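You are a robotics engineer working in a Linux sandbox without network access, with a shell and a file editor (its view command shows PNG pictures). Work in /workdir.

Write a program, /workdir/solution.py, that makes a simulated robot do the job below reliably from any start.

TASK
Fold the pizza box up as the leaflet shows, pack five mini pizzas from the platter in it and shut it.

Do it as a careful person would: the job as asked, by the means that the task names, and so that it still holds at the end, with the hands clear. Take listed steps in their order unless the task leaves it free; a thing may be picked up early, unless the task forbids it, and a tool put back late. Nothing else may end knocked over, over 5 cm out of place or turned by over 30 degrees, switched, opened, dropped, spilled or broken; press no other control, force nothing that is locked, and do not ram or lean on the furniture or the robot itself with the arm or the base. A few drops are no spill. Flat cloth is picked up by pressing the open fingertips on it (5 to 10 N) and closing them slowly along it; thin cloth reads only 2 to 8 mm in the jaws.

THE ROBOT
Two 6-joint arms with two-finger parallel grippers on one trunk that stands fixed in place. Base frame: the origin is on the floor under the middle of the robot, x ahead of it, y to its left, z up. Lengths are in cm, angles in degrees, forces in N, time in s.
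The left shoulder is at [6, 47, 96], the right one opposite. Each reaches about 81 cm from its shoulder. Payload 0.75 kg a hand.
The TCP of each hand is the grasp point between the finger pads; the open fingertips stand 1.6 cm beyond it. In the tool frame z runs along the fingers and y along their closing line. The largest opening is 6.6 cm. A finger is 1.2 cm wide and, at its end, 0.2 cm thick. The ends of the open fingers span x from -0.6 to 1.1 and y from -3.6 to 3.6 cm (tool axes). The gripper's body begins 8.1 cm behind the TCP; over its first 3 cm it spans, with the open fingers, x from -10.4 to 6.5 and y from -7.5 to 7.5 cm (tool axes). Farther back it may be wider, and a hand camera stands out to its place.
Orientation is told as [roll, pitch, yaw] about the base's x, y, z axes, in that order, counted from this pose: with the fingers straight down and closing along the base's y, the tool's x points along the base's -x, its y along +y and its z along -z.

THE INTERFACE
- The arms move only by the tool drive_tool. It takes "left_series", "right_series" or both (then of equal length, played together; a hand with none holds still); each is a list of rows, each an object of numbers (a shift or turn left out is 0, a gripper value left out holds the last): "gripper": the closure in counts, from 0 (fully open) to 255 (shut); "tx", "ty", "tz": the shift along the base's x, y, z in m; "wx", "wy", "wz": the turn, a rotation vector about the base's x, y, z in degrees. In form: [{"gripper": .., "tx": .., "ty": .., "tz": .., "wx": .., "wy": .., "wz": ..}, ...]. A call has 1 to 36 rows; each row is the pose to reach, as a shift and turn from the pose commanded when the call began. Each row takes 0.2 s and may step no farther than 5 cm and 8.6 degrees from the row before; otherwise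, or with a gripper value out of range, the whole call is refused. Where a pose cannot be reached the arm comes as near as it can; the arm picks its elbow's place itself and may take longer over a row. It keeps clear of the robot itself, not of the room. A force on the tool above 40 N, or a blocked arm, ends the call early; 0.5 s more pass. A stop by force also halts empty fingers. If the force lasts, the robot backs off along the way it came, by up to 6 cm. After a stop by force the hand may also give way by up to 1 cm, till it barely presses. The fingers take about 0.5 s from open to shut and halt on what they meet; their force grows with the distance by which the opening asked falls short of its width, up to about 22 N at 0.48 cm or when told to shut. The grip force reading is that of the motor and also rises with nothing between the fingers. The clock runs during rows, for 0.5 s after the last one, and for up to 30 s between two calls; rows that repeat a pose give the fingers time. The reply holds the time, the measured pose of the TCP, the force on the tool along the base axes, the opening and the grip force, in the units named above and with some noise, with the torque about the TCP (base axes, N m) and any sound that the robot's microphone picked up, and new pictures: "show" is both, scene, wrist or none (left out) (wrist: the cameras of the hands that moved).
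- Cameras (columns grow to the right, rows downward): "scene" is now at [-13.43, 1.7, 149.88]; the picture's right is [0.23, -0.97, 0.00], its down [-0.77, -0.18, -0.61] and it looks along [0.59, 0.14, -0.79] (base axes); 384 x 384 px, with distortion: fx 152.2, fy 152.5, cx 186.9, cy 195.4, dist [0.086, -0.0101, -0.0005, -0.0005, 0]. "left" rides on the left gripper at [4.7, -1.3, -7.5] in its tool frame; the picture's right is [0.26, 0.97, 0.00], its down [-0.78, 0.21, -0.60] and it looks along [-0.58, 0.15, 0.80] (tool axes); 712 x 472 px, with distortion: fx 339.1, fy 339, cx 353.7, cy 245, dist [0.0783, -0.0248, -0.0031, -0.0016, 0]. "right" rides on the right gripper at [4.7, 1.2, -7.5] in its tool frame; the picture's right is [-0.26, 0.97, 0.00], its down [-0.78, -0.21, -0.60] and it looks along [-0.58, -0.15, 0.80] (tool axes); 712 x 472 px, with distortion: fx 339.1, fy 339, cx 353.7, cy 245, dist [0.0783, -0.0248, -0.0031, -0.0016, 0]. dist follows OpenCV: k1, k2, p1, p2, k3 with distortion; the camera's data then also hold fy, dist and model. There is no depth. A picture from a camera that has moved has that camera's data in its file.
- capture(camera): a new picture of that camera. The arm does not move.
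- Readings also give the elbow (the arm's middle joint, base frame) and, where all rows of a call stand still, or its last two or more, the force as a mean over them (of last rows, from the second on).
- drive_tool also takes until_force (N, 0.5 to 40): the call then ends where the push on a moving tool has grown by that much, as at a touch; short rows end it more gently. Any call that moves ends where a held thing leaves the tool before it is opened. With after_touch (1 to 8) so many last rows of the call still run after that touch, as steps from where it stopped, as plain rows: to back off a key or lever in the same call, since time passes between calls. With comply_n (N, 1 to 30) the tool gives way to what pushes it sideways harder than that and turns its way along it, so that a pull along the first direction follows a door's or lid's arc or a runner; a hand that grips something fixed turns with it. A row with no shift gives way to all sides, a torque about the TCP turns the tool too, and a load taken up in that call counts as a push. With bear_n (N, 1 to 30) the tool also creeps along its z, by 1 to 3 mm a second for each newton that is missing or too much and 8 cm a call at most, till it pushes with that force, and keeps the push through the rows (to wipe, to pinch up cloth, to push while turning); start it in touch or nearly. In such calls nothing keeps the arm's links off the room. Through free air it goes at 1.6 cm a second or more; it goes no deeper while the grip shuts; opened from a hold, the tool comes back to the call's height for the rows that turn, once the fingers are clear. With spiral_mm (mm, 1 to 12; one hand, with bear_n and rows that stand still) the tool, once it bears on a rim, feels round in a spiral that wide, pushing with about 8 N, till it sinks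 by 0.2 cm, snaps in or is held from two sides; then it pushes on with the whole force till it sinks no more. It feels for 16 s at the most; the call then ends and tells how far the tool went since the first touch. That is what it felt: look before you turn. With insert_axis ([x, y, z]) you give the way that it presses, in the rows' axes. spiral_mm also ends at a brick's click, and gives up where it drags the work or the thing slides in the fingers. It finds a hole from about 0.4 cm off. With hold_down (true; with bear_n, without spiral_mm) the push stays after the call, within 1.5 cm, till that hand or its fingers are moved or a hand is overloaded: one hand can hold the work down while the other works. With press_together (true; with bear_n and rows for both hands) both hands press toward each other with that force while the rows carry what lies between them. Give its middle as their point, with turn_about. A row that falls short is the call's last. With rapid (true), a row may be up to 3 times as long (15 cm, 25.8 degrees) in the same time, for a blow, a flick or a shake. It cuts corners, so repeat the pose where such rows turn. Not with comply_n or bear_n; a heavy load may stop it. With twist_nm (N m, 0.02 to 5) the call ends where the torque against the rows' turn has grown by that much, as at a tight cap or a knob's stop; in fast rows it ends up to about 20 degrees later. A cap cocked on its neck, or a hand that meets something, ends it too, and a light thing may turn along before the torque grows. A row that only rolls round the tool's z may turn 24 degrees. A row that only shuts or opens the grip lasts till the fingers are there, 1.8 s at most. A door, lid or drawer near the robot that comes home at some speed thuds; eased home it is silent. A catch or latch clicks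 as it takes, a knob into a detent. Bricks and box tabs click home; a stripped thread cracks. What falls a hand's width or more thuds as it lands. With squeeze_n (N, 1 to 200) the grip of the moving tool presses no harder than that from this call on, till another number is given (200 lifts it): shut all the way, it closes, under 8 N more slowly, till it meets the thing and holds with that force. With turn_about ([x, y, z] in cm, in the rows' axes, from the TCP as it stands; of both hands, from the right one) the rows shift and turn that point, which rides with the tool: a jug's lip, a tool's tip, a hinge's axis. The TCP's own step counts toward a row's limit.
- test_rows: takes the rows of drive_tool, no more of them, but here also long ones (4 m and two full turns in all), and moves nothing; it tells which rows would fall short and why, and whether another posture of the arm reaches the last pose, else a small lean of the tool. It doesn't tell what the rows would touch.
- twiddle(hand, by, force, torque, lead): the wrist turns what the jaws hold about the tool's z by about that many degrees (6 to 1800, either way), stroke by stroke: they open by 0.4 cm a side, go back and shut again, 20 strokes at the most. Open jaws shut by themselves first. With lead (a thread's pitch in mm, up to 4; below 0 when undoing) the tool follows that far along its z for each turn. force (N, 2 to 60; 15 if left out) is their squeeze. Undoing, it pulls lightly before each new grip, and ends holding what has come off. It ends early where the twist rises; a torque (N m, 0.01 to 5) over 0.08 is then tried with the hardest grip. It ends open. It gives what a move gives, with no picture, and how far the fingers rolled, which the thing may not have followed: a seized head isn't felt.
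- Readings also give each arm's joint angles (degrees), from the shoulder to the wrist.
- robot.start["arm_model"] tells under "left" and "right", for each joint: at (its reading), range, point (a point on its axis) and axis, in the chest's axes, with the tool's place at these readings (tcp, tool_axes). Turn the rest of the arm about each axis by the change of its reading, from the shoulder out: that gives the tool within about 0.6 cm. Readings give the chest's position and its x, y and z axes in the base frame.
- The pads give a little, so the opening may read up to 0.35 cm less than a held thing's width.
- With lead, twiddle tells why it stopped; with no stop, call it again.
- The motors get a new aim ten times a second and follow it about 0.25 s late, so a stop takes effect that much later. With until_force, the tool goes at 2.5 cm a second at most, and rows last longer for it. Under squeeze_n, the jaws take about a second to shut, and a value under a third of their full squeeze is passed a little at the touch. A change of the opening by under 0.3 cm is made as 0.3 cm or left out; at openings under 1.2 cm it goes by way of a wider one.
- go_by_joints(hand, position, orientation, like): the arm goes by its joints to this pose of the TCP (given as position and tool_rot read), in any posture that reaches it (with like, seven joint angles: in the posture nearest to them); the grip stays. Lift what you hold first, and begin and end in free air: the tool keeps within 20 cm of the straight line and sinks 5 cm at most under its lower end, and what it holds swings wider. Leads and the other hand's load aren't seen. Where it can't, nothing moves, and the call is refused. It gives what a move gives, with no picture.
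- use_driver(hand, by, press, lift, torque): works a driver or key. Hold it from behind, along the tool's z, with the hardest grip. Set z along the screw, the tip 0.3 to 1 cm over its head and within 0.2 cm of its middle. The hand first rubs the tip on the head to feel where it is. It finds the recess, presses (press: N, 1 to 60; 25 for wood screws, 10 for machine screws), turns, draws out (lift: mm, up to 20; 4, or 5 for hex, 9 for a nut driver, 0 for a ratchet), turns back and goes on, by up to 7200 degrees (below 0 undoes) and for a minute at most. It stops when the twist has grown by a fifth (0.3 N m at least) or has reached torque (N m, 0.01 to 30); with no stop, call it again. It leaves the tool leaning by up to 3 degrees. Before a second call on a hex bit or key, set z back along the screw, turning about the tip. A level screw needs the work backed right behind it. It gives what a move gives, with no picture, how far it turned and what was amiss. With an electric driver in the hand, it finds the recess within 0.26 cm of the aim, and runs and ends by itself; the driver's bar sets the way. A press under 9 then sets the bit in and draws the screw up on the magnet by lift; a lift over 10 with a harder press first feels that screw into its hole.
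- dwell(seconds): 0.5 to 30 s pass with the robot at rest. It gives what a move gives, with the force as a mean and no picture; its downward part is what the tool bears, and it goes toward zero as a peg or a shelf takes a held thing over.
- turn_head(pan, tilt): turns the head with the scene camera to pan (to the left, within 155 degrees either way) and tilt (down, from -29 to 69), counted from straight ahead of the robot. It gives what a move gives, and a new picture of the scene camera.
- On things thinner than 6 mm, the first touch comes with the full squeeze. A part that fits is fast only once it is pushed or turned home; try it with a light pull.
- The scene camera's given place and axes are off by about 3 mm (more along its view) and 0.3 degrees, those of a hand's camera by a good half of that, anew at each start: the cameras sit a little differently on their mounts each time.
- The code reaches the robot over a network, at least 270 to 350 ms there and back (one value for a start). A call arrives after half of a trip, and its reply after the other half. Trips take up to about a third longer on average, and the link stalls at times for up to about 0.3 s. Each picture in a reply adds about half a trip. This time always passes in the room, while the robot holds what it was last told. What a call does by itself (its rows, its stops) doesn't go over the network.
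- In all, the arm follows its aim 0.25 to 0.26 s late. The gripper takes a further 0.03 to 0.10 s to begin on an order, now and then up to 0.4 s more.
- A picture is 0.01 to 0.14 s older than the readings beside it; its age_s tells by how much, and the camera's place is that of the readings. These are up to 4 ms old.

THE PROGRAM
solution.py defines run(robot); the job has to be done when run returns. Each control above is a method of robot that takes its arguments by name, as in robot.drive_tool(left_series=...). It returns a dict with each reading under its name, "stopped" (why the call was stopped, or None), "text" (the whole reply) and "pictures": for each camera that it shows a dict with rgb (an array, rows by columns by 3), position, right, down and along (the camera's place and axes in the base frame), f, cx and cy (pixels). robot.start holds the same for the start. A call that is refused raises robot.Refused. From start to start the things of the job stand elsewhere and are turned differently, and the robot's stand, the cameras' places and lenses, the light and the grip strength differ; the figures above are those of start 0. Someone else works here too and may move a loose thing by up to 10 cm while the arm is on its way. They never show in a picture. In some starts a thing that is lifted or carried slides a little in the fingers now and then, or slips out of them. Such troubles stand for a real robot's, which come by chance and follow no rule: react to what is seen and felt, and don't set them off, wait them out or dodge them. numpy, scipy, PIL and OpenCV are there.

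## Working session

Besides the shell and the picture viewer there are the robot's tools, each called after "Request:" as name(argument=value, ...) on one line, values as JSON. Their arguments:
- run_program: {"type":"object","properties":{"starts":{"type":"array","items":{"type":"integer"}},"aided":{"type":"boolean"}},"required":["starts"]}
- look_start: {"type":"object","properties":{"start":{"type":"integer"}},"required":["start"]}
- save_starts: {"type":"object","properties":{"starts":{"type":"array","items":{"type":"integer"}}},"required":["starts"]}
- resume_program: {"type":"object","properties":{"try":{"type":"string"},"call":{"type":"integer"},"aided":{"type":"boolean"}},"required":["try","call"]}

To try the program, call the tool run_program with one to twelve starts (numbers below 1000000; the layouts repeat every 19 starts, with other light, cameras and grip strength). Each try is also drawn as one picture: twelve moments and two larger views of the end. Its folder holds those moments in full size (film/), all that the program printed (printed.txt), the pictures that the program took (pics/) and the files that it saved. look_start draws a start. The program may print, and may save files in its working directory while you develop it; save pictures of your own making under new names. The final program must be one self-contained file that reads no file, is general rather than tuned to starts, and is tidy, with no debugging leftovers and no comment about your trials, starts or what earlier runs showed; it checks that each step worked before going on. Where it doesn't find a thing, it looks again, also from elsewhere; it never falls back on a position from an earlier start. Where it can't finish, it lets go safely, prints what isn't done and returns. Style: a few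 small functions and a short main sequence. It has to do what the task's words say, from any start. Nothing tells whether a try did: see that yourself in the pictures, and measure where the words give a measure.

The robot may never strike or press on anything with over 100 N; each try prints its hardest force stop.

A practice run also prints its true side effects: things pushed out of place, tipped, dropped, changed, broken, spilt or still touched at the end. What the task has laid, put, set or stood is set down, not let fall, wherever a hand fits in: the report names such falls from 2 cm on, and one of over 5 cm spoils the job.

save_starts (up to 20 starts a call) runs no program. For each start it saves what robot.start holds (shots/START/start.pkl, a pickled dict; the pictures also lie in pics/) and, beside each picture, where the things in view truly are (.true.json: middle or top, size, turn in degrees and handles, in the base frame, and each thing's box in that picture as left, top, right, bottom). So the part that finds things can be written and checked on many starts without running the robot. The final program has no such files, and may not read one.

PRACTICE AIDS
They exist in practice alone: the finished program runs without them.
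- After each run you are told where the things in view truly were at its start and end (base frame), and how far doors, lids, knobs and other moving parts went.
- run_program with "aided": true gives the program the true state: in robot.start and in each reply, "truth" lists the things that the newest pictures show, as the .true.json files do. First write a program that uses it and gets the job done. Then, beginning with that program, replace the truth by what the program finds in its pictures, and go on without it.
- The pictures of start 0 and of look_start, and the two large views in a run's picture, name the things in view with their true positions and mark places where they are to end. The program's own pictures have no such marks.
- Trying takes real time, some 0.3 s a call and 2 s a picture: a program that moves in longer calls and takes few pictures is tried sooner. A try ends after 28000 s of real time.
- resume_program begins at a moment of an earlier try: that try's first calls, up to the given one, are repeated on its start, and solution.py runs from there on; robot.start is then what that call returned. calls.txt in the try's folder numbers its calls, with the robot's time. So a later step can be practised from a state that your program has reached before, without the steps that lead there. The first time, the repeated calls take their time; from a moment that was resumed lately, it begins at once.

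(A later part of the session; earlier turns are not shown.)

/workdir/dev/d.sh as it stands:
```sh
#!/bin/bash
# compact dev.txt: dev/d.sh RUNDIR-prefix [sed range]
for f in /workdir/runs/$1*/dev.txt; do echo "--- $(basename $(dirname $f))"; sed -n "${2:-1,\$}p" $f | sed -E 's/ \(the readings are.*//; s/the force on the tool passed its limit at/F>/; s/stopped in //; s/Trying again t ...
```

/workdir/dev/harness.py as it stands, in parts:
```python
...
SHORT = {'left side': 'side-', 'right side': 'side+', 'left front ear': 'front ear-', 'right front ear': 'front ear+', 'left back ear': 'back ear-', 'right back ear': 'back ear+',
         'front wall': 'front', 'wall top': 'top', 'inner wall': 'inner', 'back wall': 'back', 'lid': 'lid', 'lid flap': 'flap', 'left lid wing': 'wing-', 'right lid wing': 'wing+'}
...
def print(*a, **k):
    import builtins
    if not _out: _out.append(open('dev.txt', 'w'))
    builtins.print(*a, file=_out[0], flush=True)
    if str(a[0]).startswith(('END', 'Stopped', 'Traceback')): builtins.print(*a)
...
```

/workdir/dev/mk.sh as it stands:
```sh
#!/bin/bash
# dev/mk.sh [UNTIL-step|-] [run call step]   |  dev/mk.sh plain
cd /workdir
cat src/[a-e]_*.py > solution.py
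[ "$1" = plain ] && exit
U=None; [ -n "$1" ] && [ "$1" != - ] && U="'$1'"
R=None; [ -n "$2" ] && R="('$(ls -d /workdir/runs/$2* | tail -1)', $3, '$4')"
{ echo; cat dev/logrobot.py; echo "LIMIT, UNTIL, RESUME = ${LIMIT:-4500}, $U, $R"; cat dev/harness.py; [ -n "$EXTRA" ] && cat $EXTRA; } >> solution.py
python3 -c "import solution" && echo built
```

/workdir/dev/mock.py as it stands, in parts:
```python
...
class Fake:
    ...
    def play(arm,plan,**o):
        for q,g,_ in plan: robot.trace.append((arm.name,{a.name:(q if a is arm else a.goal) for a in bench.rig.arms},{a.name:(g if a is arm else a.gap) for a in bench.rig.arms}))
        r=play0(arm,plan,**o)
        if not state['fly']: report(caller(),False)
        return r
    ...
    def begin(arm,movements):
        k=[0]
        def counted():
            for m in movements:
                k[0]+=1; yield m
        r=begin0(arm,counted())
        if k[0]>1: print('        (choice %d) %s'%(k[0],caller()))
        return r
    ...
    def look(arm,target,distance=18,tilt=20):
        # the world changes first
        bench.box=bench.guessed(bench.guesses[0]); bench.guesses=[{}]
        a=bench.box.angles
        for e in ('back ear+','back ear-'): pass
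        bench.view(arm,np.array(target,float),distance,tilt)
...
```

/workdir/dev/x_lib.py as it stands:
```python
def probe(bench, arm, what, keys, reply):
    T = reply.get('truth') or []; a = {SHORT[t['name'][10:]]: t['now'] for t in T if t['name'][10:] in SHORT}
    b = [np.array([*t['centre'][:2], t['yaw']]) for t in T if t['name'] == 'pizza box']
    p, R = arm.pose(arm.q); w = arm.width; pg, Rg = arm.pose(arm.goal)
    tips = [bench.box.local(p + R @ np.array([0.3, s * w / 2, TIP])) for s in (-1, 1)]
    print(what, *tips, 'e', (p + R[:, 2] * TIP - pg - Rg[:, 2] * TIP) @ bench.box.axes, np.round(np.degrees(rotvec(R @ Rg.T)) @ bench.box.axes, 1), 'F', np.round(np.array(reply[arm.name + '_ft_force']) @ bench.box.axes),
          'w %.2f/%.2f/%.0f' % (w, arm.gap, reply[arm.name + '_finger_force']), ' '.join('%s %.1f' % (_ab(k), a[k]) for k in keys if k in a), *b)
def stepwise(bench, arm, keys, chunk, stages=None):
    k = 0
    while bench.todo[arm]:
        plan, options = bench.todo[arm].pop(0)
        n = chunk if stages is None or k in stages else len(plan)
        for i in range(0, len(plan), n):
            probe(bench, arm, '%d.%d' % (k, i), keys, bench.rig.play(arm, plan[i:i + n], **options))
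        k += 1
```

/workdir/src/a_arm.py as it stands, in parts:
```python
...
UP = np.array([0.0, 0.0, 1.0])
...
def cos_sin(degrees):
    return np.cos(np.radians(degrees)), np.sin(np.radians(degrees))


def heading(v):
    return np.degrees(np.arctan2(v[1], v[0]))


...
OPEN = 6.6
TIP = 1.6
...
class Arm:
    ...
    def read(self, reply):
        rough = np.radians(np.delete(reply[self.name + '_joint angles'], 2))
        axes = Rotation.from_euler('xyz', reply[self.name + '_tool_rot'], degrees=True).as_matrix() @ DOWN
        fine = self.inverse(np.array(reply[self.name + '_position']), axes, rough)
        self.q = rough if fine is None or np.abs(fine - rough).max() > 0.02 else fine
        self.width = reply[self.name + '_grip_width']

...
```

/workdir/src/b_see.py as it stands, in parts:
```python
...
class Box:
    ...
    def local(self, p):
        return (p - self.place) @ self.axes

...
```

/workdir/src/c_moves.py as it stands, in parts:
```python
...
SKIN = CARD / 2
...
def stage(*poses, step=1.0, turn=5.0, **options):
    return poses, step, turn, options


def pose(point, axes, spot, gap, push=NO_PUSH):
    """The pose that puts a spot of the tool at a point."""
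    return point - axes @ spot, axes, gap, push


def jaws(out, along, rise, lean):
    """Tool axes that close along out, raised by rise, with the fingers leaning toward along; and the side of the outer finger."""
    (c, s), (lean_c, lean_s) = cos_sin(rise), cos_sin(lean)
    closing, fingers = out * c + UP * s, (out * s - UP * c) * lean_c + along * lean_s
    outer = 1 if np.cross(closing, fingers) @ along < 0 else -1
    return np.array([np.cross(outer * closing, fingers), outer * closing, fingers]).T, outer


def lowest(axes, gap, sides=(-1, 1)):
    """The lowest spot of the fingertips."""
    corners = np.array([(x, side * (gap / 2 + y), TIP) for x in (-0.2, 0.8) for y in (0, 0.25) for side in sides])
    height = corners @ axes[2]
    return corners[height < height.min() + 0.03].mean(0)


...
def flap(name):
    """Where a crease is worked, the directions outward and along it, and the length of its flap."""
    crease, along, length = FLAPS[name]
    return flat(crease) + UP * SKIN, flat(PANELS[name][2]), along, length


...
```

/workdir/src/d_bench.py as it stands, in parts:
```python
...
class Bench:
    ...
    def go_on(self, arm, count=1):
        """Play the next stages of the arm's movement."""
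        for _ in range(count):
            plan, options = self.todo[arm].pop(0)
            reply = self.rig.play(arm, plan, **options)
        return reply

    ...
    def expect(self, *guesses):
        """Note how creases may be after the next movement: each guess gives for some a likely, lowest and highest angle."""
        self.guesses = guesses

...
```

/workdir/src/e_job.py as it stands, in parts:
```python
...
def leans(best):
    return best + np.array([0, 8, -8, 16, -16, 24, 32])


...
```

```bash
cd /workdir; cat src/d_bench.py src/e_job.py
```

```text
# ---------------------------------------------------------------- the robot at the table

HEAD_AIMS = (5, 55), (-20, 58), (30, 58)
MIDDLE = np.array([0, 8.0, 0])
NEAREST_X, FARTHEST_X = 27, 64
SHOVES = ('flap', (13.15, 28, 0), np.array([0, -12.0, 0])), ('front', (9.25, -18.3, 0), np.array([0, 24.0, 0]))


class Bench:
    """Does movements, and keeps its idea of the box up to date."""

    def __init__(self, robot):
        self.robot, self.rig = robot, Rig(robot)
        self.left, self.right = self.rig.arms
        self.box, self.home, self.guesses = Box([40, 10, TABLE], 0), None, [{}]
        self.todo = {arm: [] for arm in self.rig.arms}

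    def azimuth(self, arm, point):
        """The direction from a shoulder to a point, both in the box's axes."""
        return heading(point - self.box.local(arm.shoulder))

    def plan(self, arm, stages):
        p, axes, gap, _ = self.box.hand(stages[0][0][0])
        plans, row = [], (arm.solve(p, axes), gap, NO_PUSH)
        for poses, step, turn, options in stages:
            plans.append((arm.line(row, map(self.box.hand, poses), step, turn), options))
            row = plans[-1][0][-1]
        return plans

    def begin(self, arm, movements):
        """Fly to the start of the first of these movements that the arm can follow to its end."""
        self.finish(arm)
        for stages in movements:
            try:
                self.todo[arm] = self.plan(arm, stages)
            except Trouble:
                continue
            return self.rig.fly(arm, *self.todo[arm][0][0][0][:2])
        raise Trouble("out of the %s hand's reach" % arm.name)

    def go_on(self, arm, count=1):
        """Play the next stages of the arm's movement."""
        for _ in range(count):
            plan, options = self.todo[arm].pop(0)
            reply = self.rig.play(arm, plan, **options)
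        return reply

    def finish(self, arm):
        return self.go_on(arm, len(self.todo[arm])) if self.todo[arm] else None

    def do(self, arm, movements):
        self.begin(arm, movements)
        return self.finish(arm)

    def hold(self, arm, v, force, tilt):
        """Hold the base down with one hand, until that hand is given something else to do."""
        point = np.array([0, v, CARD])
        if not self.todo[arm]:
            self.begin(arm, (pressing(point, pointing(self.azimuth(arm, point) + 10 * arm.sign, tilt + more), force) for more in (0, 5, 10, 15)))
            self.go_on(arm)

    def park(self, *arms):
        for arm in arms:
            self.finish(arm)
            q = arm.solve(np.array([30, -32 * arm.sign, 102]), DOWN)
            if np.abs(q - arm.goal).max() > 0.1 or arm.adrift:
                self.rig.fly(arm, q, OPEN)

    def let_go(self):
        """Give up the present movements: open both hands and lift them straight up."""
        for arm in self.rig.arms:
            self.todo[arm], (p, axes) = [], arm.pose(arm.goal)
            lifts = [0.3] * 4 + list(steps(0.3, max(TABLE + 15 - p[2], 1), 3))
            for count in range(len(lifts), 0, -1):
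                try:
                    plan = arm.line((arm.goal, OPEN, NO_PUSH), [(p + UP * h, axes, OPEN, NO_PUSH) for h in lifts[:count]], 1.5)
                    self.rig.play(arm, plan, squeeze_n=200)
                    break
                except Trouble:
                    continue

    def photograph(self, arm, poses):
        """A picture of the hand camera from the first of these poses that the arm reaches."""
        return self.do(arm, ([stage(p, show='wrist')] for p in poses))['pictures'][arm.name]

    def view(self, arm, target, distance, tilt=20, swing=0):
        """A view of a point of the box, just ahead of the fingertips."""
        azimuth = self.azimuth(arm, target) + swing
        picture = self.photograph(arm, (pose(target, pointing(azimuth, tilt + more), [-2, 0, distance], OPEN) for more in (0, 10, 20, -10)))
        return View(picture, *arm.camera(picture, arm.q))

    def overview(self, attempt=0):
        """A view of the whole table from the head."""
        pan, tilt = HEAD_AIMS[attempt % len(HEAD_AIMS)]
        picture = self.robot.turn_head(pan=pan, tilt=tilt)['pictures']['scene']
        return View(picture, *camera_of(picture))

    def expect(self, *guesses):
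        """Note how creases may be after the next movement: each guess gives for some a likely, lowest and highest angle."""
        self.guesses = guesses

    def guessed(self, guess):
        return self.box.but(angles={name: likely for name, (likely, _, _) in guess.items()})

    def look(self, arm, target, distance=18, tilt=20):
        """Measure the box's place, and the creases that may have moved, with a hand camera."""
        for farther, swing in ((0, 0), (6, -20 * arm.sign), (4, 20 * arm.sign)):
            view = self.view(arm, np.array(target, float), distance + farther, tilt, swing)
            fit = max((track(view, self.guessed(guess), {name: angles[1:] for name, angles in guess.items()}) for guess in self.guesses),
                      key=lambda fit: fit.count)
            if fit.good:
                self.box, self.guesses = fit.box, [{}]
                return view
        raise Trouble('the box is not where it was')

    def search(self, turn, within):
        """Find the box roughly with the head camera, turned and shifted by no more than this."""
        self.park(*self.rig.arms)
        for attempt in range(len(HEAD_AIMS)):
            view = self.overview(attempt)
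            box = find_box(view, self.guessed(self.guesses[0]), self.box.yaw + np.arange(-turn, turn, 3), within)
            if box:
                self.box = Box(box.place, box.yaw, self.box.angles)
                return view
        raise Trouble('the box is nowhere to be seen')

    def off_home(self):
        """The shift, in the box's axes, and the turn that would bring the box to its place."""
        return flat(self.box.local(self.home.world(MIDDLE)) - MIDDLE), wrapped(self.home.yaw - self.box.yaw)

    def at_home(self, distance, angle):
        shift, turn = self.off_home()
        return np.linalg.norm(shift) <= distance and abs(turn) <= angle

    def slide(self, shift):
        """Shift the box with a hand that presses on its base."""
        arm, other = self.rig.arms[::1 if self.box.angles['back'] < 8 else -1]
        spot = np.array([0, 1.0 if arm is self.left else -2.0, 0])
        azimuth = self.azimuth(arm, spot + shift / 2)
        self.park(other)
        self.do(arm, (dragging([spot, spot + shift * 1.15], pointing(azimuth, tilt)) for tilt in (12, 20, 28, 35)))
        self.box = self.box.but(self.box.axes @ shift)
        self.look(arm, spot, 22)

    def swing(self, turn):
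        """Turn the box by shoving one of its ends sideways; gives whether a hand had room for that."""
        for name, edge, pivot in SHOVES:
            side = np.sign(turn * (edge[1] - pivot[1]))
            edge = np.array(edge) * [side, 1, 1]
            points = [edge + ACROSS * side * 1.8] + [pivot + rz(np.radians(a)) @ (edge - pivot) for a in np.linspace(0, turn, 5)]
            places = self.box.world(points)
            if self.box.angles[name] < 10 and NEAREST_X < places[:, 0].min() and places[:, 0].max() < FARTHEST_X:
                arm, other = sorted(self.rig.arms, key=lambda arm: np.linalg.norm(places[0] - arm.shoulder))
                azimuth = self.azimuth(arm, np.mean(points, 0))
                self.park(other)
                self.do(arm, (shoving(points, pointing(azimuth, tilt)) for tilt in (5, 15, 25, 35)))
                self.box = self.box.but(self.box.axes @ (pivot - rz(np.radians(turn)) @ pivot), turn)
                self.look(arm, MIDDLE, 22)
                return True
        return False

    def nudge_home(self, angle):
        shift, turn = self.off_home()
        if abs(turn) <= angle or np.linalg.norm(shift) > 6 or not self.swing(np.clip(turn, -16, 16)):
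            self.slide(shift)

    def move_box(self, home, distance, angle):
        """Give the box a new place and bring it there."""
        self.home = home
        self.insist('slide the box into place', lambda: self.at_home(distance, angle), lambda _: self.nudge_home(angle), 10, False)

    def insist(self, aim, done, action, tries=4, at_home=True):
        """Repeat an action till it has had its effect. A box that has strayed is slid back first; after trouble it is sought anew."""
        for attempt in range(tries):
            if done():
                return
            try:
                if at_home and not self.at_home(3, 12):
                    self.move_box(self.home, 1.5, 12)
                    self.park(*self.rig.arms)
                action(attempt)
            except Trouble as trouble:
                print('Trying again to %s: %s' % (aim, trouble))
                self.let_go()
                self.search(45, 16)
                self.look(self.left, MIDDLE / 2, 24)
                self.park(self.left)
        if not done():
            raise Trouble('could not ' + aim)


# ---------------------------------------------------------------- getting ready

SHOTS = (0, 14, 19, 15, 0), (6, 8, 14, 10, 60), (-6, 6, 14, 20, -50), (3, 2, 9, 35, 15), (2, 10, 12, 5, 110), (-3, 10, 16, 25, -20)
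WORK_X, PACK_X = 41.5, 39.5
SINK = 0.04


def take_shots(bench, arm):
    """Pictures of the flat blank with the wrist in many postures."""
    shots, end = [], np.sign(bench.box.local(arm.shoulder)[1])
    for u, v, height, tilt, roll in SHOTS:
        point = np.array([u, v * end, height])
        axes = (pointing(bench.azimuth(arm, point), tilt + more, -roll * arm.sign) for more in (0, 10, 20, 30))
        picture = bench.photograph(arm, (pose(point, a, np.zeros(3), OPEN) for a in axes))
        shots.append((arm, arm.q, picture))
        arm.learn_softness()
    bench.park(arm)
    return shots


def touch_blank(bench, arm):
    """The arm's readings with its fingertips on the flat blank."""
    point = np.array([0, 13 * np.sign(bench.box.local(arm.shoulder)[1]), 0])
    bench.begin(arm, (pressing(point, pointing(bench.azimuth(arm, point), tilt), 8) for tilt in (5, 15, 25, 35)))
    bench.go_on(arm)
    touch = arm, arm.q
    bench.park(arm)
    return touch


def fit_arms(arms, sights, touches, box):
    """Set the arms' errors so that all sights and touches of the box agree; gives the box and each sight's misfit."""
    def placed(x):
        return Box(box.place + x[:3], box.yaw + x[3])

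    def misfits(x):
        moved = placed(x)
        for arm, error in zip(arms, x[4:].reshape(len(arms), -1)):
            arm.error = error
        for arm, q, picture, fit in sights:
            axes, eye = arm.camera(picture, q)
            turn = rotvec(box.axes @ moved.axes.T @ axes @ fit.view.axes.T)
            spread = fit.covariance[:6, :6] + np.diag([np.radians(0.08)] * 3 + [0.04] * 3) ** 2
            yield np.linalg.solve(np.linalg.cholesky(spread), np.r_[turn, box.world(moved.local(eye)) - fit.view.eye] - fit.nudge)
        for p, axes in (arm.pose(q) for arm, q in touches):
            yield [(moved.local(p + axes @ lowest(axes, 0))[2] - CARD + SINK) / 0.04]

    size = np.r_[2, 2, 0.4, 6, np.tile(ERROR_SIZE, len(arms))]
    best = least_squares(lambda x: np.concatenate([*misfits(x), x / size]), np.zeros(len(size)), loss='soft_l1', f_scale=2.5,
                         x_scale=size, max_nfev=25).x
    return placed(best), [np.sqrt(np.mean(np.square(miss))) for miss in misfits(best)]


def calibrate(bench, arms):
    """Learn how far the hands truly are from their readings, with the blank as a target."""
    for _ in range(3):
        shots = [shot for arm in arms for shot in take_shots(bench, arm)]
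        for camera, reaches in (((4, 1.5), (50, 30, 16, 8, 5, 4)), ((2, 1), (24, 12, 6, 4))):
            sights = [(arm, q, picture, Fit(View(picture, *arm.camera(picture, q)), bench.box, camera, (0.001, 0.001), {}, reaches))
                      for arm, q, picture in shots]
            sights, target = [sight for sight in sights if sight[3].count >= 30], bench.box
            bench.box, misfit = fit_arms(arms, sights, [], target)
        if all(sum(sight[0] is arm and miss < 2 for sight, miss in zip(sights, misfit)) >= 5 for arm in arms):
            bench.box, _ = fit_arms(arms, sights, [touch_blank(bench, arm) for arm in arms], target)
            return
        bench.search(45, 16)
    raise Trouble('could not get a steady sight of the blank')


def free_place(view, box, x, front, first_y):
    """A square pose of the box, as near to the right hand as the platter allows; front is how far its end reaches."""
    cells = np.dstack([GRID, np.full(GRID.shape[:2], box.place[2])])[card_map(view) > 0]
    others = cells[~covers(box, view.eye, cells, 2.5)]
    for y in np.arange(first_y, first_y + 12):
        ahead = others - [x, y, 0]
        if np.sum((np.abs(ahead[:, 0]) < 12) & (ahead[:, 1] > -front - 3) & (ahead[:, 1] < 0)) < 6:
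            break
    return Box([x, y, box.place[2]], 0, box.angles)


def lay_out(bench):
    """Find the blank and lay it where both hands can work on it."""
    view = bench.search(180, 60)
    goal = free_place(view, bench.box, WORK_X, 20.2, 6)
    calibrate(bench, bench.rig.arms)
    bench.move_box(goal, 1, 3)
    bench.park(*bench.rig.arms)
# ---------------------------------------------------------------- the job

SIDES = {'-': -1, '+': 1}
SPOTS = [(3.9, 4.8), (-3.9, 4.8), (0, 0.1), (3.9, -4.6), (-3.9, -4.6)]
PIZZAS, PIZZA_HEIGHT, PLATTER_HEIGHT = 5, 1.55, 1.2
ROLLED = {'front': 90, 'top': 80, 'inner': 99, 'side-': 90, 'side+': 90, 'front ear-': 90, 'front ear+': 90}
SPRUNG = {'front': (52, 20, 80), 'top': (57, 10, 80), 'side-': (74, 60, 92), 'side+': (74, 60, 92), 'inner': (40, 0, 70),
          'front ear-': (74, 50, 100), 'front ear+': (74, 50, 100)}


def leans(best):
    return best + np.array([0, 8, -8, 16, -16, 24, 32])


def middle_of(bench, name):
    return bench.box.point(name, flat(OUTLINES[NAMES.index(name)].mean(0)))


def curl(bench, arm, name, least, top, lean):
    """Curl a flap, again and again, till it rests at least so far up."""
    def once(_):
        angle = bench.box.angles[name]
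        reached = curl_path(FLAPS[name][2], max(angle, 0), top)[1][-1][2]
        bench.expect({name: (spring_back(reached if angle > 5 else 28), angle - 6, spring_back(reached) + 20)})
        bench.do(arm, (curling(name, angle, top, lean) for lean in leans(lean)))
        bench.look(arm, flap(name)[0])

    bench.insist('fold the ' + name, lambda: bench.box.angles[name] >= least, once, 4 + least // 20)


def raise_sides(bench):
    def push_over(name, lean, attempt):
        angle = bench.box.angles[name]
        bench.hold(bench.right, -7, 24, 38)
        bench.expect({name: (73, angle - 4, 95)})
        bench.do(bench.left, (stroking(name, angle, 153 + 3 * attempt, lean) for lean in leans(lean)))
        bench.box = bench.box.but(angles={ear + name[-1]: -7 for ear in ('front ear', 'back ear')})
        bench.look(bench.left, flap(name)[0])

    for name, lean in (('side-', 5), ('side+', 0)):
        curl(bench, bench.left, name, 6, 40, lean)
    for name, lean in (('side-', 20), ('side+', 25)):
        bench.insist('raise the ' + name, lambda: bench.box.angles[name] >= 66, lambda attempt: push_over(name, lean, attempt))


def tuck_ears(bench):
    def tuck(arm, holder, name, end, top, lean):
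        angle, wall, side = bench.box.angles[name], bench.box.angles['side' + name[-1]], SIDES[name[-1]]
        bench.hold(*holder)
        bench.expect({name: (spring_back(top), angle - 6, 110)})
        bench.do(arm, (tucking_ear(side, end, wall, angle, top, lean) for lean in leans(lean)))
        bench.look(arm, (side * 7, end * 7, 2), 16, 12)

    for name, lean in (('back ear+', 20), ('back ear-', 10)):
        bench.insist('tuck the ' + name, lambda: bench.box.angles[name] >= 86,
                     lambda _: tuck(bench.left, (bench.right, -7, 20, 38), name, 1, 178, lean))
    bench.park(bench.left, bench.right)
    for name, lean in (('front ear-', 15), ('front ear+', 30)):
        bench.insist('tuck the ' + name, lambda: bench.box.angles[name] >= 62,
                     lambda attempt: tuck(bench.right, (bench.left, 5, 18, 30), name, -1, 145 + 8 * attempt, lean))


def raise_front(bench):
    def push_over(_):
        bench.hold(bench.left, 5, 18, 30)
        edge = bench.box.point('inner', [0, -20.2, 0]) - flap('front')[0]
        bench.expect({'front': (40, bench.box.angles['front'] - 4, 70)})
        bench.do(bench.right, (stroking('front', heading([-edge[1], edge[2]]), 90, lean, 20, 6, 0.5) for lean in leans(0)))
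        bench.look(bench.right, (0, -12, 2), 20, 0)

    bench.insist('raise the front wall', lambda: bench.box.angles['front'] >= 25, push_over, 6)


def roll_front(bench):
    """Roll the inner wall over the front ears. The left hand holds first one side upright, then the other, so that their ears get caught."""
    def clamp(side):
        bench.begin(bench.left, (clamping(side, lean) for lean in leans(25)))
        bench.go_on(bench.left)

    def roll(_):
        angles, bench.rig.heard = bench.box.angles, ''
        bench.expect(SPRUNG)
        clamp(1)
        bench.begin(bench.right, (rolling(angles['front'] - 3, angles['top'] + angles['inner'], lean) for lean in leans(5)))
        bench.go_on(bench.right, 2)
        clamp(-1)
        bench.finish(bench.right)
        bench.park(bench.left)
        rolled = {name: (angle, angle - 2, angle + 2) for name, angle in ROLLED.items()}
        bench.expect(*[rolled] + [SPRUNG] * ('click' not in bench.rig.heard))
        bench.look(bench.right, (0, -6, 2), 18, 12)

    bench.insist('roll the front wall', lambda: bench.box.angles['front'] > 82 and bench.box.angles['inner'] > 80, roll)
    bench.park(bench.right)


def raise_lid(bench):
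    """Fold the lid's wings and flap while it still lies flat, and bring it up. The flap is left springy: that will hold the lid shut."""
    def lift(_):
        bench.hold(bench.right, -4, 15, 25)
        angle = bench.box.angles['back']
        bench.expect({'back': (21, angle - 4, 50)})
        bench.do(bench.left, (raising_lid(angle, lean) for lean in leans(0)))
        bench.look(bench.left, (0, 20, 4), 24)

    curl(bench, bench.left, 'wing+', 88, 178, -15)
    curl(bench, bench.left, 'flap', 45, 105, 5)
    curl(bench, bench.left, 'wing-', 88, 178, 5)
    bench.insist('raise the lid', lambda: bench.box.angles['back'] >= 12, lift)
    bench.park(*bench.rig.arms)


def pizzas_in_box(bench):
    view = bench.look(bench.right, (0, 0, 0), 20, 10)
    found = [bench.box.local(p) for p in find_pizzas(view, bench.box.world([0, 0, CARD + PIZZA_HEIGHT]), 14)]
    return [p for p in found if np.abs(p[:2]).max() < 8.5]


def free_spot(packed):
    """The next place in the box with room for a pizza and the fingers."""
    def room(spot):
        return min([0.3] + [np.linalg.norm(p[:2] - spot - [du, 0]) - need for p in packed for du, need in ((0, 5.4), (-3.1, 3), (3.1, 3))])

    others = [(u, v) for v in np.linspace(5.2, -4.8, 21) for u in np.linspace(4.4, -4.4, 23)]
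    return np.array([*max(SPOTS + others, key=room), CARD + PIZZA_HEIGHT / 2])


def next_pizza(bench):
    """The rough place, in the box's axes, of the nearest pizza that is not yet packed."""
    middle = np.array([42, -18, bench.box.place[2] + PLATTER_HEIGHT + PIZZA_HEIGHT])
    for attempt in range(5):
        if attempt == 1:
            bench.park(bench.right)
        view = bench.overview(attempt) if attempt < 3 else bench.view(bench.right, np.array([0, -20.0 * (attempt - 2), 0]), 30, 5)
        found = [p for p in map(bench.box.local, find_pizzas(view, middle, 36)) if np.abs(p[:2]).max() > 11]
        if found:
            return min(found, key=np.linalg.norm) - UP * PIZZA_HEIGHT / 2
    raise Trouble('no more pizzas to be seen')


def close_sight(bench, source, movements):
    """Hover over a pizza and see where its middle truly is: on the platter, or lower down on the table."""
    arm = bench.right
    bench.begin(arm, movements)
    hover, bench.todo[arm] = bench.todo[arm][0][0][:1], []
    picture = bench.rig.play(arm, hover, show='wrist')['pictures'][arm.name]
    view, rough = View(picture, *arm.camera(picture, arm.q)), bench.box.world(source)
    for place in sorted(find_pizzas(view, rough + UP * PIZZA_HEIGHT / 2, 12), key=lambda p: np.linalg.norm(p - rough))[:1]:
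        ring = place[:2] + 3.6 * np.array([[cos_sin(a) for a in range(0, 360, 10)]])
        tan, _, clear = view.from_above(view.layers, bench.box.place[2] + PLATTER_HEIGHT, ring)[0].T
        top = bench.box.place[2] + PIZZA_HEIGHT + PLATTER_HEIGHT * (np.median(tan[clear > 0.5]) > view.grey + 0.06)
        place = view.eye + (place - view.eye) * (top - view.eye[2]) / (place[2] - view.eye[2])
        exact = sauce_centre(view, place)
        return bench.box.local(place if exact is None else exact) - UP * PIZZA_HEIGHT / 2, exact is not None
    return next_pizza(bench), False


def pack_one(bench, target):
    def movements():
        for tilt in (10, 15, 20, 25, 30, 35):
            yield moving_pizza(source, pointing(bench.azimuth(arm, source) + 20, tilt), target, pointing(82, tilt))

    arm, source = bench.right, next_pizza(bench)
    for _ in range(5):
        aimed, (source, exact) = source, close_sight(bench, source, movements())
        if exact and np.linalg.norm(source - aimed) < 1.5:
            break
    else:
        raise Trouble('no clear sight of a pizza')
    bench.begin(arm, movements())
    for count in (2, 1):
        bench.go_on(arm, count)
        if arm.width < 3.5:
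            print('The pizza is not in the fingers.')
            return bench.let_go()
    bench.finish(arm)


def pack(bench):
    def one_more(_):
        pack_one(bench, free_spot(packed))
        packed[:] = pizzas_in_box(bench)

    bench.move_box(free_place(bench.overview(), bench.box, PACK_X, 10.5, -1), 1.5, 14)
    packed = pizzas_in_box(bench)
    bench.insist('pack all the pizzas', lambda: len(packed) >= PIZZAS, one_more, 12, False)


def shut(bench):
    left, right = bench.rig.arms

    def lid_guess(back, lid):
        return {'back': (back, back - 8, back + 8), 'lid': (lid, lid - 12, lid + 12)}

    def once(_):
        angles = bench.box.angles
        bench.begin(right, (pressing(np.array([0, -9.9, WALL]), pointing(85 - more, 42), 10, FORWARD * 10 + UP * 4) for more in (0, 10, 20)))
        bench.go_on(right)
        bench.expect(lid_guess(88, 70), lid_guess(50, 40), lid_guess(21, 0))
        bench.begin(left, (swinging_lid(angles['back'], angles['lid'], azimuth) for azimuth in (-75, -65, -55)))
        bench.go_on(left)
        bench.finish(right)
        bench.go_on(left)
        bench.look(right, (0, -10, 4), 16, 40)
        angles = bench.box.angles
        bench.expect(lid_guess(88, 92), lid_guess(54, 57), lid_guess(70, 70))
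        bench.begin(right, (tucking_flap(angles['back'] + angles['lid'], angles['flap'], lean) for lean in leans(3)))
        bench.go_on(right)
        bench.begin(left, (backing(azimuth) for azimuth in (-80, -65)))
        bench.go_on(left)
        bench.do(right, (pressing(np.array([0, -7, WALL]), pointing(70, tilt), 5) for tilt in (30, 36)))
        bench.park(left)
        bench.box = bench.box.but(angles={'flap': 86})
        bench.look(right, (0, -6, 4), 20, 35)
        if not is_shut():
            bench.box = bench.box.but(angles={'flap': 55})

    def is_shut():
        return bench.box.angles['back'] + bench.box.angles['lid'] > 174

    bench.insist('shut the lid', is_shut, once, 4, False)


STEPS = lay_out, raise_sides, tuck_ears, raise_front, roll_front, raise_lid, pack, shut


def run(robot):
    bench = Bench(robot)
    for number, step in enumerate(STEPS):
        try:
            step(bench)
        except (Trouble, robot.Refused) as trouble:
            print('Stopped: %s. Not done: %s.' % (trouble, ', '.join(s.__name__.replace('_', ' ') for s in STEPS[number:])))
            bench.let_go()
            break
    bench.park(*bench.rig.arms)
```

```bash
cd /workdir; cat src/a_arm.py
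```

```text
"""Fold a pizza box from its flat blank, pack five mini pizzas in it and shut it.

Lengths are in cm, forces in N, angles in degrees; joint vectors are in radians.
The box's own axes are u (across), v (from the front wall to the lid) and z (up).
"""
import cv2
import numpy as np
from scipy.optimize import least_squares
from scipy.spatial.transform import Rotation

UP = np.array([0.0, 0.0, 1.0])
NO_PUSH = np.zeros(3)


class Trouble(Exception):
    """A step did not go as planned."""


# ---------------------------------------------------------------- rotations

def rz(a):
    c, s = np.cos(a), np.sin(a)
    return np.array([[c, -s, 0], [s, c, 0], [0, 0, 1.0]])


def ry(a):
    c, s = np.cos(a), np.sin(a)
    return np.array([[c, 0, s], [0, 1.0, 0], [-s, 0, c]])


def rotvec(turn):
    return Rotation.from_matrix(turn).as_rotvec()


def rotation(vector):
    return Rotation.from_rotvec(vector).as_matrix()


def cos_sin(degrees):
    return np.cos(np.radians(degrees)), np.sin(np.radians(degrees))


def heading(v):
    return np.degrees(np.arctan2(v[1], v[0]))


def wrapped(degrees):
    return (degrees + 180) % 360 - 180


def steps(first, last, size):
    """Values after first, up to last, no more than size apart."""
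    return np.linspace(first, last, int(abs(last - first) / size) + 2)[1:]


# ---------------------------------------------------------------- the arms

DOWN = np.diag([-1.0, 1.0, -1.0])
OPEN = 6.6
TIP = 1.6
UPPER_ARM, FOREARM, HAND, ELBOW_BEND = 30.594, 30.0, 19.97, np.radians(11.31)
LIMITS = np.radians([[-175, 175], [-104, 70], [26, 178], [-175, 175], [-105, 126], [-175, 175]])
GIVE = np.radians([0.75, 0.15, 0.15, 0.8, 0.4, 0.0]) / 100
ERROR_SIZE = np.r_[np.radians([1, 1, 1, 2.5, 2.5, 2.5]), [0.2] * 3, np.radians([0.2, 0.2, 0.2, 0.1, 0.5])]


def pointing(azimuth, tilt, roll=0.0):
    """Tool axes with the fingers leaning by tilt from straight down toward azimuth."""
    return rz(np.radians(azimuth)) @ ry(-np.radians(tilt)) @ rz(np.radians(roll)) @ DOWN


class Arm:
    """Kinematics of one arm, with the errors of its readings and the sag of its soft joints.

    error holds six joint offsets, the shift and turn of the hand camera, and two bends under weight.
    """

    def __init__(self, name, reply):
        self.name, self.sign = name, 1.0 if name == 'right' else -1.0
        self.shoulder = np.array([6.0, -47.0 * self.sign, 96.0])
        self.error, self.softness, self.lags = np.zeros(14), np.ones((2, 6)), []
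        self.gap = OPEN
        self.read(reply)
        self.halt()

    def read(self, reply):
        rough = np.radians(np.delete(reply[self.name + '_joint angles'], 2))
        axes = Rotation.from_euler('xyz', reply[self.name + '_tool_rot'], degrees=True).as_matrix() @ DOWN
        fine = self.inverse(np.array(reply[self.name + '_position']), axes, rough)
        self.q = rough if fine is None or np.abs(fine - rough).max() > 0.02 else fine
        self.width = reply[self.name + '_grip_width']

    def halt(self):
        """Take the present place as the goal; the commanded pose is then known only roughly."""
        self.goal, self.way, self.push, self.adrift = self.q.copy(), np.zeros(6), NO_PUSH, True
        self.command = self.forward(self.q + self.lead(self.q))

    def chain(self, q):
        """TCP, tool axes, and the axis and place of each joint."""
        s = self.sign
        waist = rz(s * q[0])
        elbow = self.shoulder + waist @ ry(q[1] + ELBOW_BEND)[:, 2] * UPPER_ARM
        fore = waist @ ry(q[1] + q[2])
        wrist = elbow + fore[:, 2] * FOREARM
        rolled = fore @ rz(s * q[3])
        axes = rolled @ ry(q[4]) @ rz(s * q[5])
        hinges = np.array([s * UP, waist[:, 1], waist[:, 1], s * fore[:, 2], rolled[:, 1], s * axes[:, 2]])
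        return wrist + axes[:, 2] * HAND, axes, hinges, np.array([self.shoulder] * 2 + [elbow] + [wrist] * 3)

    def forward(self, q):
        return self.chain(q)[:2]

    def inverse(self, p, axes, near):
        w = p - axes[:, 2] * HAND - self.shoulder
        span = np.linalg.norm(w)
        if span > UPPER_ARM + FOREARM - 0.05:
            return None
        waist = np.arctan2(w[1], w[0])
        elbow = np.arccos(np.clip((span ** 2 - UPPER_ARM ** 2 - FOREARM ** 2) / (2 * UPPER_ARM * FOREARM), -1, 1))
        upper = np.arctan2(np.hypot(w[0], w[1]), w[2]) - np.arctan2(FOREARM * np.sin(elbow), UPPER_ARM + FOREARM * np.cos(elbow))
        m = (rz(waist) @ ry(upper + elbow)).T @ axes
        rolls, pitch = np.arctan2([m[1, 2], m[2, 1]], [m[0, 2], -m[2, 0]]), np.arccos(np.clip(m[2, 2], -1, 1))
        postures = []
        for flip in (0, 1):
            a, b = self.sign * ((rolls + flip * np.pi + np.pi) % (2 * np.pi) - np.pi)
            postures.append(np.array([self.sign * waist, upper - ELBOW_BEND, elbow + ELBOW_BEND, a, pitch * (1 - 2 * flip), b]))
        return postures[0] if near is None else min(postures, key=lambda q: np.abs(q - near).sum())

    def weight(self, q):
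        """Torque of the arm's own weight at each joint, in N m."""
        _, axes, hinges, places = self.chain(q)
        torque = np.zeros(6)
        for mass, centre, joints in ((0.8, (places[1] + places[2]) / 2, 2), (0.9, places[2] * 0.45 + places[3] * 0.55, 3),
                                     (0.75, places[3] + axes[:, 2] * 8, 6)):
            arm = centre - places
            torque[:joints] += mass * 0.0981 * (hinges[:, 1] * arm[:, 0] - hinges[:, 0] * arm[:, 1])[:joints]
        return torque

    def offset(self, q):
        """True joint angles less their readings."""
        torque = self.weight(q)
        return self.error[:6] + [0, 0, self.error[12] * (torque[2] - 3.3), 0, self.error[13] * torque[4], 0]

    def pose(self, q):
        """The true TCP and tool axes at the readings q."""
        return self.forward(q + self.offset(q))

    def solve(self, p, axes, near=None):
        """The readings at which the tool truly has this pose."""
        q = self.inverse(p, axes, near)
        if q is None or np.any(q < LIMITS[:, 0]) or np.any(q > LIMITS[:, 1]):
            raise Trouble('the %s hand cannot reach %s' % (self.name, np.round(p)))
        return q - self.offset(q)

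    def camera(self, picture, q):
        """The true axes and place of the hand camera in a picture taken at the readings q."""
        (p0, axes0), (p1, axes1), (axes, eye) = self.forward(q), self.pose(q), camera_of(picture)
        return axes1 @ rotation(self.error[9:12]) @ axes0.T @ axes, p1 + axes1 @ (axes0.T @ (eye - p0) + self.error[6:9])

    def sag_and_friction(self, q):
        torque = self.weight(q)
        return np.radians([-0.148 * torque * [0, 1, 1, 0, 0, 0],
                           self.way * (np.abs(torque) * [0, 0.112, 0.125, 0, 0, 0] + [0.1, 0, 0, 0.2, 0.19, 0.2])])

    def lead(self, q):
        """How far the command has to run ahead for the joints to come to rest at q."""
        return (self.sag_and_friction(q) * self.softness).sum(0)

    def strain(self, q, push):
        """The further lead that makes the fingertips push with this force."""
        p, axes, hinges, places = self.chain(q)
        return GIVE * (np.cross(hinges, p + axes[:, 2] * TIP - places) @ push)

    def learn_softness(self):
        """Refit the sag and friction of shoulder and elbow from a free move that has just ended."""
        self.lags.append((self.sag_and_friction(self.goal), self.inverse(*self.command, self.goal) - self.q))
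        for j in (1, 2):
            model = np.array([parts[:, j] for parts, _ in self.lags]) / np.radians(0.2)
            found = np.array([lag[j] for _, lag in self.lags]) / np.radians(0.2)
            self.softness[:, j] = np.linalg.solve(model.T @ model + 25 * np.eye(2), model.T @ found + 25)

    def aim(self, q, gap, push):
        """Make q the goal; gives the pose and gap to command for it."""
        strain = self.strain(q, push)
        moved = q + strain - self.goal - self.strain(self.goal, self.push)
        self.way = np.clip(self.way + moved / np.radians(0.12), -1, 1)
        if push[2] < -9:
            self.way[1:3] = np.sign(strain[1:3])
        self.goal, self.push, self.gap = q, push, gap
        return (*self.forward(q + self.lead(q) + strain), self.gap)

    def line(self, row, poses, step=1.0, turn=5.0):
        """A plan of rows (joints, gap, push) from a row along straight lines through poses (TCP, axes, gap, push)."""
        q, _, push0 = row
        (p0, axes0), plan = self.pose(q), []
        for p, axes, gap, push in poses:
            spin = rotvec(axes @ axes0.T)
            count = max(np.linalg.norm(p - p0) / step, np.linalg.norm(push - push0) / 8, np.degrees(np.linalg.norm(spin)) / turn)
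            for s in np.linspace(0, 1, int(count - 0.02) + 2)[1:]:
                before, q = q, self.solve(p0 + (p - p0) * s, rotation(spin * s) @ axes0, q)
                if np.abs(q - before).max() > 0.5:
                    raise Trouble('the %s wrist would flip near %s' % (self.name, np.round(p)))
                plan.append((q, gap, push0 + (push - push0) * s))
            p0, axes0, push0 = p, axes, push
        return plan

    def swing(self, q1, gap):
        """A plan of rows that turns all joints evenly to q1, in a low arch."""
        q0 = self.goal
        poses = [self.forward(q0 + (q1 - q0) * s) for s in np.linspace(0, 1, 11)]
        count = 10 * max(max(np.linalg.norm(a[0] - b[0]) / 2.8, np.degrees(np.linalg.norm(rotvec(a[1] @ b[1].T))) / 6)
                         for a, b in zip(poses, poses[1:]))
        arch = np.array([0, -min(0.006 * count, 0.06), 0, 0, 0, 0])
        return [(q0 + (q1 - q0) * s + arch * np.sin(np.pi * s), gap, NO_PUSH) for s in np.linspace(0, 1, int(count) + 2)[1:]]


class Rig:
    """Sends plans to the robot and keeps track of what each arm was told."""

    def __init__(self, robot):
        self.robot, self.heard = robot, ''
        self.arms = self.left, self.right = Arm('left', robot.start), Arm('right', robot.start)

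    def note(self, reply):
        for arm in self.arms:
            arm.read(reply)
        self.heard += ''.join(line for line in reply['text'].split('\n') if line.startswith('heard'))
        return reply

    def fly(self, arm, q, gap):
        """Go through free air to the joints q; where posture or commanded pose is in doubt, set both anew."""
        self.play(arm, arm.swing(q, gap))
        if arm.adrift or np.abs(arm.q - q).max() > 0.35:
            p, axes = arm.command
            self.note(self.robot.go_by_joints(hand=arm.name, position=p.tolist(), like=np.insert(np.degrees(q), 2, 0).tolist(),
                                              orientation=Rotation.from_matrix(axes @ DOWN).as_euler('xyz', degrees=True).tolist()))
            arm.adrift = False

    def play(self, arm, plan, **options):
        """Play a plan of one arm; gives the last reply."""
        rows = self.spaced([{arm: arm.aim(*row)} for row in plan])
        for _ in range(len(rows) // 36 + 8):
            part = rows[:36]
            series = {arm.name + '_series': [self.row(arm, *row[arm]) for row in part] for arm in part[0]}
            reply = self.note(self.robot.drive_tool(**series, **options))
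            for arm in part[0]:
                arm.command = part[-1][arm][:2]
                arm.adrift |= 'out of reach' in reply['text']
            rows = self.resume(reply['stopped'], rows) if reply['stopped'] else rows[36:]
            if not rows:
                return reply
        raise Trouble('the move kept being stopped')

    def resume(self, why, rows):
        """The rows still to play after a stop. Card that springs from the fingers is no reason to give up."""
        if 'left the tool' not in why:
            for arm in self.arms:
                arm.halt()
            raise Trouble(why)
        pressing = {arm: (*arm.command, arm.gap) for arm in self.arms if arm.push.any()}
        for arm in self.arms:
            arm.command, arm.adrift = arm.forward(arm.q + arm.lead(arm.q)), True
        return self.spaced([{**pressing, **row} for row in rows[int(why.split('row ')[1].split()[0]) - 1:]])

    @staticmethod
    def spaced(rows):
        """The poses to command, with more put in where one row would step too far."""
        was, spaced = {arm: arm.command for arm in rows[0]}, []
        for now in rows:
            change = {arm: (now[arm][0] - was[arm][0], rotvec(now[arm][1] @ was[arm][1].T)) for arm in now}
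            count = max(max(np.linalg.norm(shift) / 4.8, np.linalg.norm(spin) / 0.145) for shift, spin in change.values())
            spaced += [{arm: (was[arm][0] + shift * s, rotation(spin * s) @ was[arm][1], now[arm][2]) for arm, (shift, spin) in change.items()}
                       for s in np.linspace(0, 1, int(count) + 2)[1:]]
            was = now
        return spaced

    @staticmethod
    def row(arm, p, axes, gap):
        values = np.clip(255 * (1 - gap / OPEN), 0, 255), *(p - arm.command[0]) / 100, *np.degrees(rotvec(axes @ arm.command[1].T))
        return dict(zip(('gripper', 'tx', 'ty', 'tz', 'wx', 'wy', 'wz'), map(float, values)))
```

```bash
cd /workdir; grep -h "== nicks" runs/044*/dev.txt; cat dev/x_lib.py > tmp/x.py; cat >> tmp/x.py <<'EOF'
def nicking(name, lean, cap=10, short=0.55, press=28, da=5, top=40, behind=None, lift0=0.0):
    crease, out, along, length = flap(name)
    behind = behind or 6.15 - length
    def at(a, gap=None, lift=0.0, press=0.0, squeeze=0.0):
        c, s = cos_sin(a); e = np.array([behind + length * c + SKIN * s, length * s - SKIN * c - SKIN + lift0])
        rise = heading(e); gap = gap or np.linalg.norm(e) - 0.1
        axes, outer = jaws(out, along, rise, lean)
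        return pose(crease - out * (behind + 0.1) + UP * (SKIN + lift), axes, lowest(axes, gap, [-outer]), gap - squeeze, -UP * press - out * 5 * (squeeze > 0))
    return [stage(at(0, OPEN, 7), at(0, OPEN, 1), at(0, OPEN), at(0, OPEN, 0, 7), *[at(0, None, 0, 7)] * 3),
            stage(at(0, None, 0, press), *[at(0, None, 0, press, short)] * 3, squeeze_n=cap),
            stage(*[at(a, None, 0, press, short) for a in np.arange(da, top + 0.1, da)], squeeze_n=cap),
            stage(*[at(top, OPEN, 0, 6)] * 3, at(top, OPEN, 0.5), at(top, OPEN, 6), squeeze_n=200)]
def line_of(bench, arm, name, r):
    a = {SHORT[t['name'][10:]]: t['now'] for t in r.get('truth') or [] if t['name'][10:] in SHORT}
    p, R = arm.pose(arm.q); tips = [bench.box.local(p + R @ np.array([0.3, s * arm.width / 2, TIP])) for s in (-1, 1)]
    crease, o, along = flap(name)[:3]; tips = sorted([((t - crease) @ o, t[2]) for t in tips])
    now = a.get(name, -99) + (a.get('top', 0) if name == 'inner' else 0)
    F = np.array(r[arm.name + '_ft_force']) @ bench.box.axes
    return ' | %.2f %.2f %.2f %.2f f%.0f a%.1f' % (*tips[0], *tips[1], r[arm.name + '_finger_force'], now), now, (F @ o, F[2])
def trial(bench, arm, name, lean, rowwise=False, **kw):
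    bench.begin(arm, (nicking(name, l, **kw) for l in leans(lean))); out = ''; k = 0
    while bench.todo[arm]:
        if rowwise and k == 2:
            plan, options = bench.todo[arm].pop(0)
            for row in plan:
                t, now, F = line_of(bench, arm, name, bench.rig.play(arm, [row], **options)); print('   ', t, 'F %.0f %.0f' % F)
        else:
            t, now, F = line_of(bench, arm, name, bench.go_on(arm))
            if bench.todo[arm] and k: out += t
        k += 1
    print(name, lean, *['%s=%s' % i for i in kw.items()], out, 'rest %.0f' % now)
    bench.expect({name: (max(now, 0), -3, 25)}); bench.look(arm, flap(name)[0])
    return now > 4
def nicks(bench):
    L = bench.left
    trial(bench, L, 'wing-', 0, True, da=2, top=14)
    for name, lean in (('wing-', 0), ('wing+', -10), ('side-', 5), ('side+', 0), ('flap', 0)):
        for kw in (dict(cap=15, short=0.9), dict(cap=20, short=0.9), dict(cap=7, short=0.9)):
            if trial(bench, L, name, lean, **kw): break
STEPS = [lay_out, nicks]
EOF
EXTRA=tmp/x.py dev/mk.sh - 044_start2 $(grep -h "== nicks" runs/044_start2/dev.txt | sed 's/.*#//') nicks
```

```text
== nicks at #67
== nicks at #62
== nicks at #57
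built
```

Request:
resume_program(try="044_start2", call=62, aided=true)

```text
start 2: the program ran to its end; ended at 336 s after 66 calls; force stops 0; side effects: none; picture: runs/045_start2/film.png
truly, at the start (base frame, cm): pizza box middle [36.3, 11.6, 74.1], turned -23.0 degrees; mini pizza middle [43.3, -40.2, 76.0], turned 39.0 degrees; pizza box inside top [36.4, 11.8, 74.3], turned -23.0 degrees; mini pizza middle [47.2, -31.7, 76.0], turned 109.0 degrees; mini pizza middle [41.8, -25.0, 76.0], turned -111.0 degrees; mini pizza middle [32.6, -26.9, 76.0], turned -41.0 degrees; mini pizza middle [37.9, -33.6, 76.0], turned 179.0 degrees; pizza box front wall middle [31.4, 0.1, 74.1], turned to -0.0 degrees (shut 90.0, open 0.0); pizza box wall top middle [30.3, -2.4, 74.1], turned to -0.0 degrees (shut 90.0, open 0.0); pizza box inner wall middle [29.2, -4.9, 74.1], turned to 0.0 degrees (shut 90.0, open 0.0); pizza box right front ear middle [42.4, -4.8, 74.1], turned to -0.0 degrees (shut 90.0, open 0.0); pizza box right side middle [47.4, 6.9, 74.1], turned to 0.0 degrees (shut 90.0, open 0.0); pizza box left side middle [25.2, 16.4, 74.1], turned to 0.0 degrees (shut 90.0, open 0.0); platter middle [41.2, -30.9, 74.6], turned 39.0 degrees; pizza box back wall middle [41.3, 23.2, 74.1], turned to -0.0 degrees (shut 90.0, open 0.0); pizza box right back ear middle [52.3, 18.4, 74.1], turned to 0.0 degrees (shut 90.0, open 0.0)
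truly, at the end (base frame, cm): pizza box middle [40.3, 5.7, 74.2], turned 2.0 degrees; mini pizza middle [43.3, -40.2, 76.0], turned 39.0 degrees; pizza box inside top [40.2, 5.9, 74.3], turned 2.0 degrees; mini pizza middle [47.2, -31.7, 76.0], turned 109.0 degrees; mini pizza middle [41.8, -25.0, 76.0], turned -111.0 degrees; mini pizza middle [32.6, -26.9, 76.0], turned -41.0 degrees; mini pizza middle [37.9, -33.6, 76.0], turned 179.0 degrees; pizza box left lid wing middle [28.2, 30.3, 74.2], turned to 0.1 degrees (shut 90.0, open 0.0); pizza box lid middle [39.3, 30.4, 74.1], turned to 0.0 degrees (shut 90.0, open 0.0); platter middle [41.2, -30.9, 74.6], turned 39.0 degrees; pizza box lid flap middle [38.9, 41.9, 74.4], turned to 8.1 degrees (shut 90.0, open 0.0); pizza box left back ear middle [27.8, 17.8, 74.7], turned to 0.1 degrees (shut 90.0, open 0.0); pizza box back wall middle [39.8, 18.3, 74.2], turned to -0.0 degrees (shut 90.0, open 0.0); pizza box right lid wing middle [50.3, 31.1, 74.6], turned to 12.8 degrees (shut 90.0, open 0.0); pizza box inner wall middle [40.9, -12.2, 74.2], turned to -0.0 degrees (shut 90.0, open 0.0); pizza box left front ear middle [28.8, -7.4, 74.7], turned to 0.0 degrees (shut 90.0, open 0.0)
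truly, parts that move: pizza box front wall turns from 90 (shut) to 0 (open) degrees: -0 at the start, -0 to 0.4 on the way, 0.4 at the end; pizza box wall top turns from 90 (shut) to 0 (open) degrees: -0 at the start, -0 to 0.1 on the way, 0.1 at the end; pizza box inner wall turns from 90 (shut) to 0 (open) degrees: 0 at the start, 0 to 0 on the way, -0 at the end; pizza box right front ear turns from 90 (shut) to 0 (open) degrees: -0 at the start, -0 to 0.1 on the way, 0 at the end; pizza box right side turns from 90 (shut) to 0 (open) degrees: 0 at the start, 0 to 6.6 on the way, 6.6 at the end; pizza box left side turns from 90 (shut) to 0 (open) degrees: 0 at the start, 0 to 12.8 on the way, 12.8 at the end; pizza box back wall turns from 90 (shut) to 0 (open) degrees: -0 at the start, -0.1 to 0.1 on the way, -0 at the end; pizza box right back ear turns from 90 (shut) to 0 (open) degrees: 0 at the start, 0 to 0 on the way, 0 at the end
END [40.3  5.7  2. ] wing- 0 lid 0 flap 8 be- 0 back -0 wing+ 13 inner -0 fe- 0
```

```bash
cd /workdir; dev/d.sh 045 | grep -v "^#"
```

```text
--- 045_start2
== nicks at #62
     | -1.95 .22 3.85 .05 f6 a1.5 F 6 21
     | -1.93 .24 3.88 .18 f6 a3.3 F 6 18
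     | -1.94 .25 3.87 .31 f5 a5.0 F 6 19
     | -1.96 .25 3.85 .46 f6 a7.1 F 7 22
     | -1.92 .24 3.85 .58 f5 a8.9 F 7 20
     | -1.95 .26 3.81 .73 f6 a10.3 F 7 19
     | -1.93 .26 3.45 .78 f0 a0.0 F 5 20
wing- 0 da=2 top=14  | -1.96 .23 3.84 -.05 f6 a0.0 rest 0
wing- 0 cap=15 short=0.9  | -2.00 .25 4.00 -.05 f14 a0.1 | -1.88 .32 2.56 2.13 f0 a0.0 rest 0
wing- 0 cap=20 short=0.9  | -1.91 .22 4.03 -.05 f17 a0.1 | -1.73 .32 2.53 2.11 f0 a0.0 rest 0
wing- 0 cap=7 short=0.9  | -2.05 .25 4.02 -.03 f6 a0.1 | -1.98 .30 2.45 2.11 f0 a0.0 rest 0
wing+ -10 cap=15 short=0.9  | -1.75 .39 3.92 .15 f11 a0.0 | -1.47 .41 3.27 2.44 f8 a34.9 rest 13
side- 5 cap=15 short=0.9  | -1.07 .26 4.96 -.03 f13 a0.0 | -.40 .31 3.51 2.45 f0 a12.8 rest 13
side+ 0 cap=15 short=0.9  | -.94 .28 4.83 -.01 f13 a0.0 | -.70 .34 3.26 2.46 f0 a6.6 rest 7
flap 0 cap=15 short=0.9  | -1.46 .28 4.14 .02 f8 a0.0 | -1.14 .36 2.97 2.16 f0 a8.1 rest 8
END [40.3  5.7  2. ] wing- 0 lid 0 flap 8 be- 0 back -0 wing+ 13 inner -0 fe- 0
```

```bash
cd /workdir; python3 - <<'EOF'
s=open('tmp/x.py').read()
i=s.index('def nicks(bench)')
s=s[:i]+'''def nicks(bench):
    L = bench.left
    trial(bench, L, 'wing-', 0, True, da=2.2, top=9, cap=15, short=0.9)
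    trial(bench, L, 'wing-', 0, True, da=2.2, top=9, cap=10, short=0.9)
    trial(bench, L, 'wing-', 0, da=4.5, top=9, cap=10, short=0.9)
    trial(bench, L, 'wing-', 0, da=1, top=9, cap=10, short=0.9)
    for name, lean in (('wing-', 0), ('wing+', -10), ('side-', 5), ('side+', 0), ('flap', 0)):
        for kw in (dict(cap=10, short=0.9, da=1.2, top=30), dict(cap=13, short=0.9, da=1.2, top=30)):
            if trial(bench, L, name, lean, **kw): break
STEPS = [lay_out, nicks]
'''
open('tmp/x.py','w').write(s)
EOF
EXTRA=tmp/x.py dev/mk.sh - 044_start2 62 nicks
```

```text
built
```

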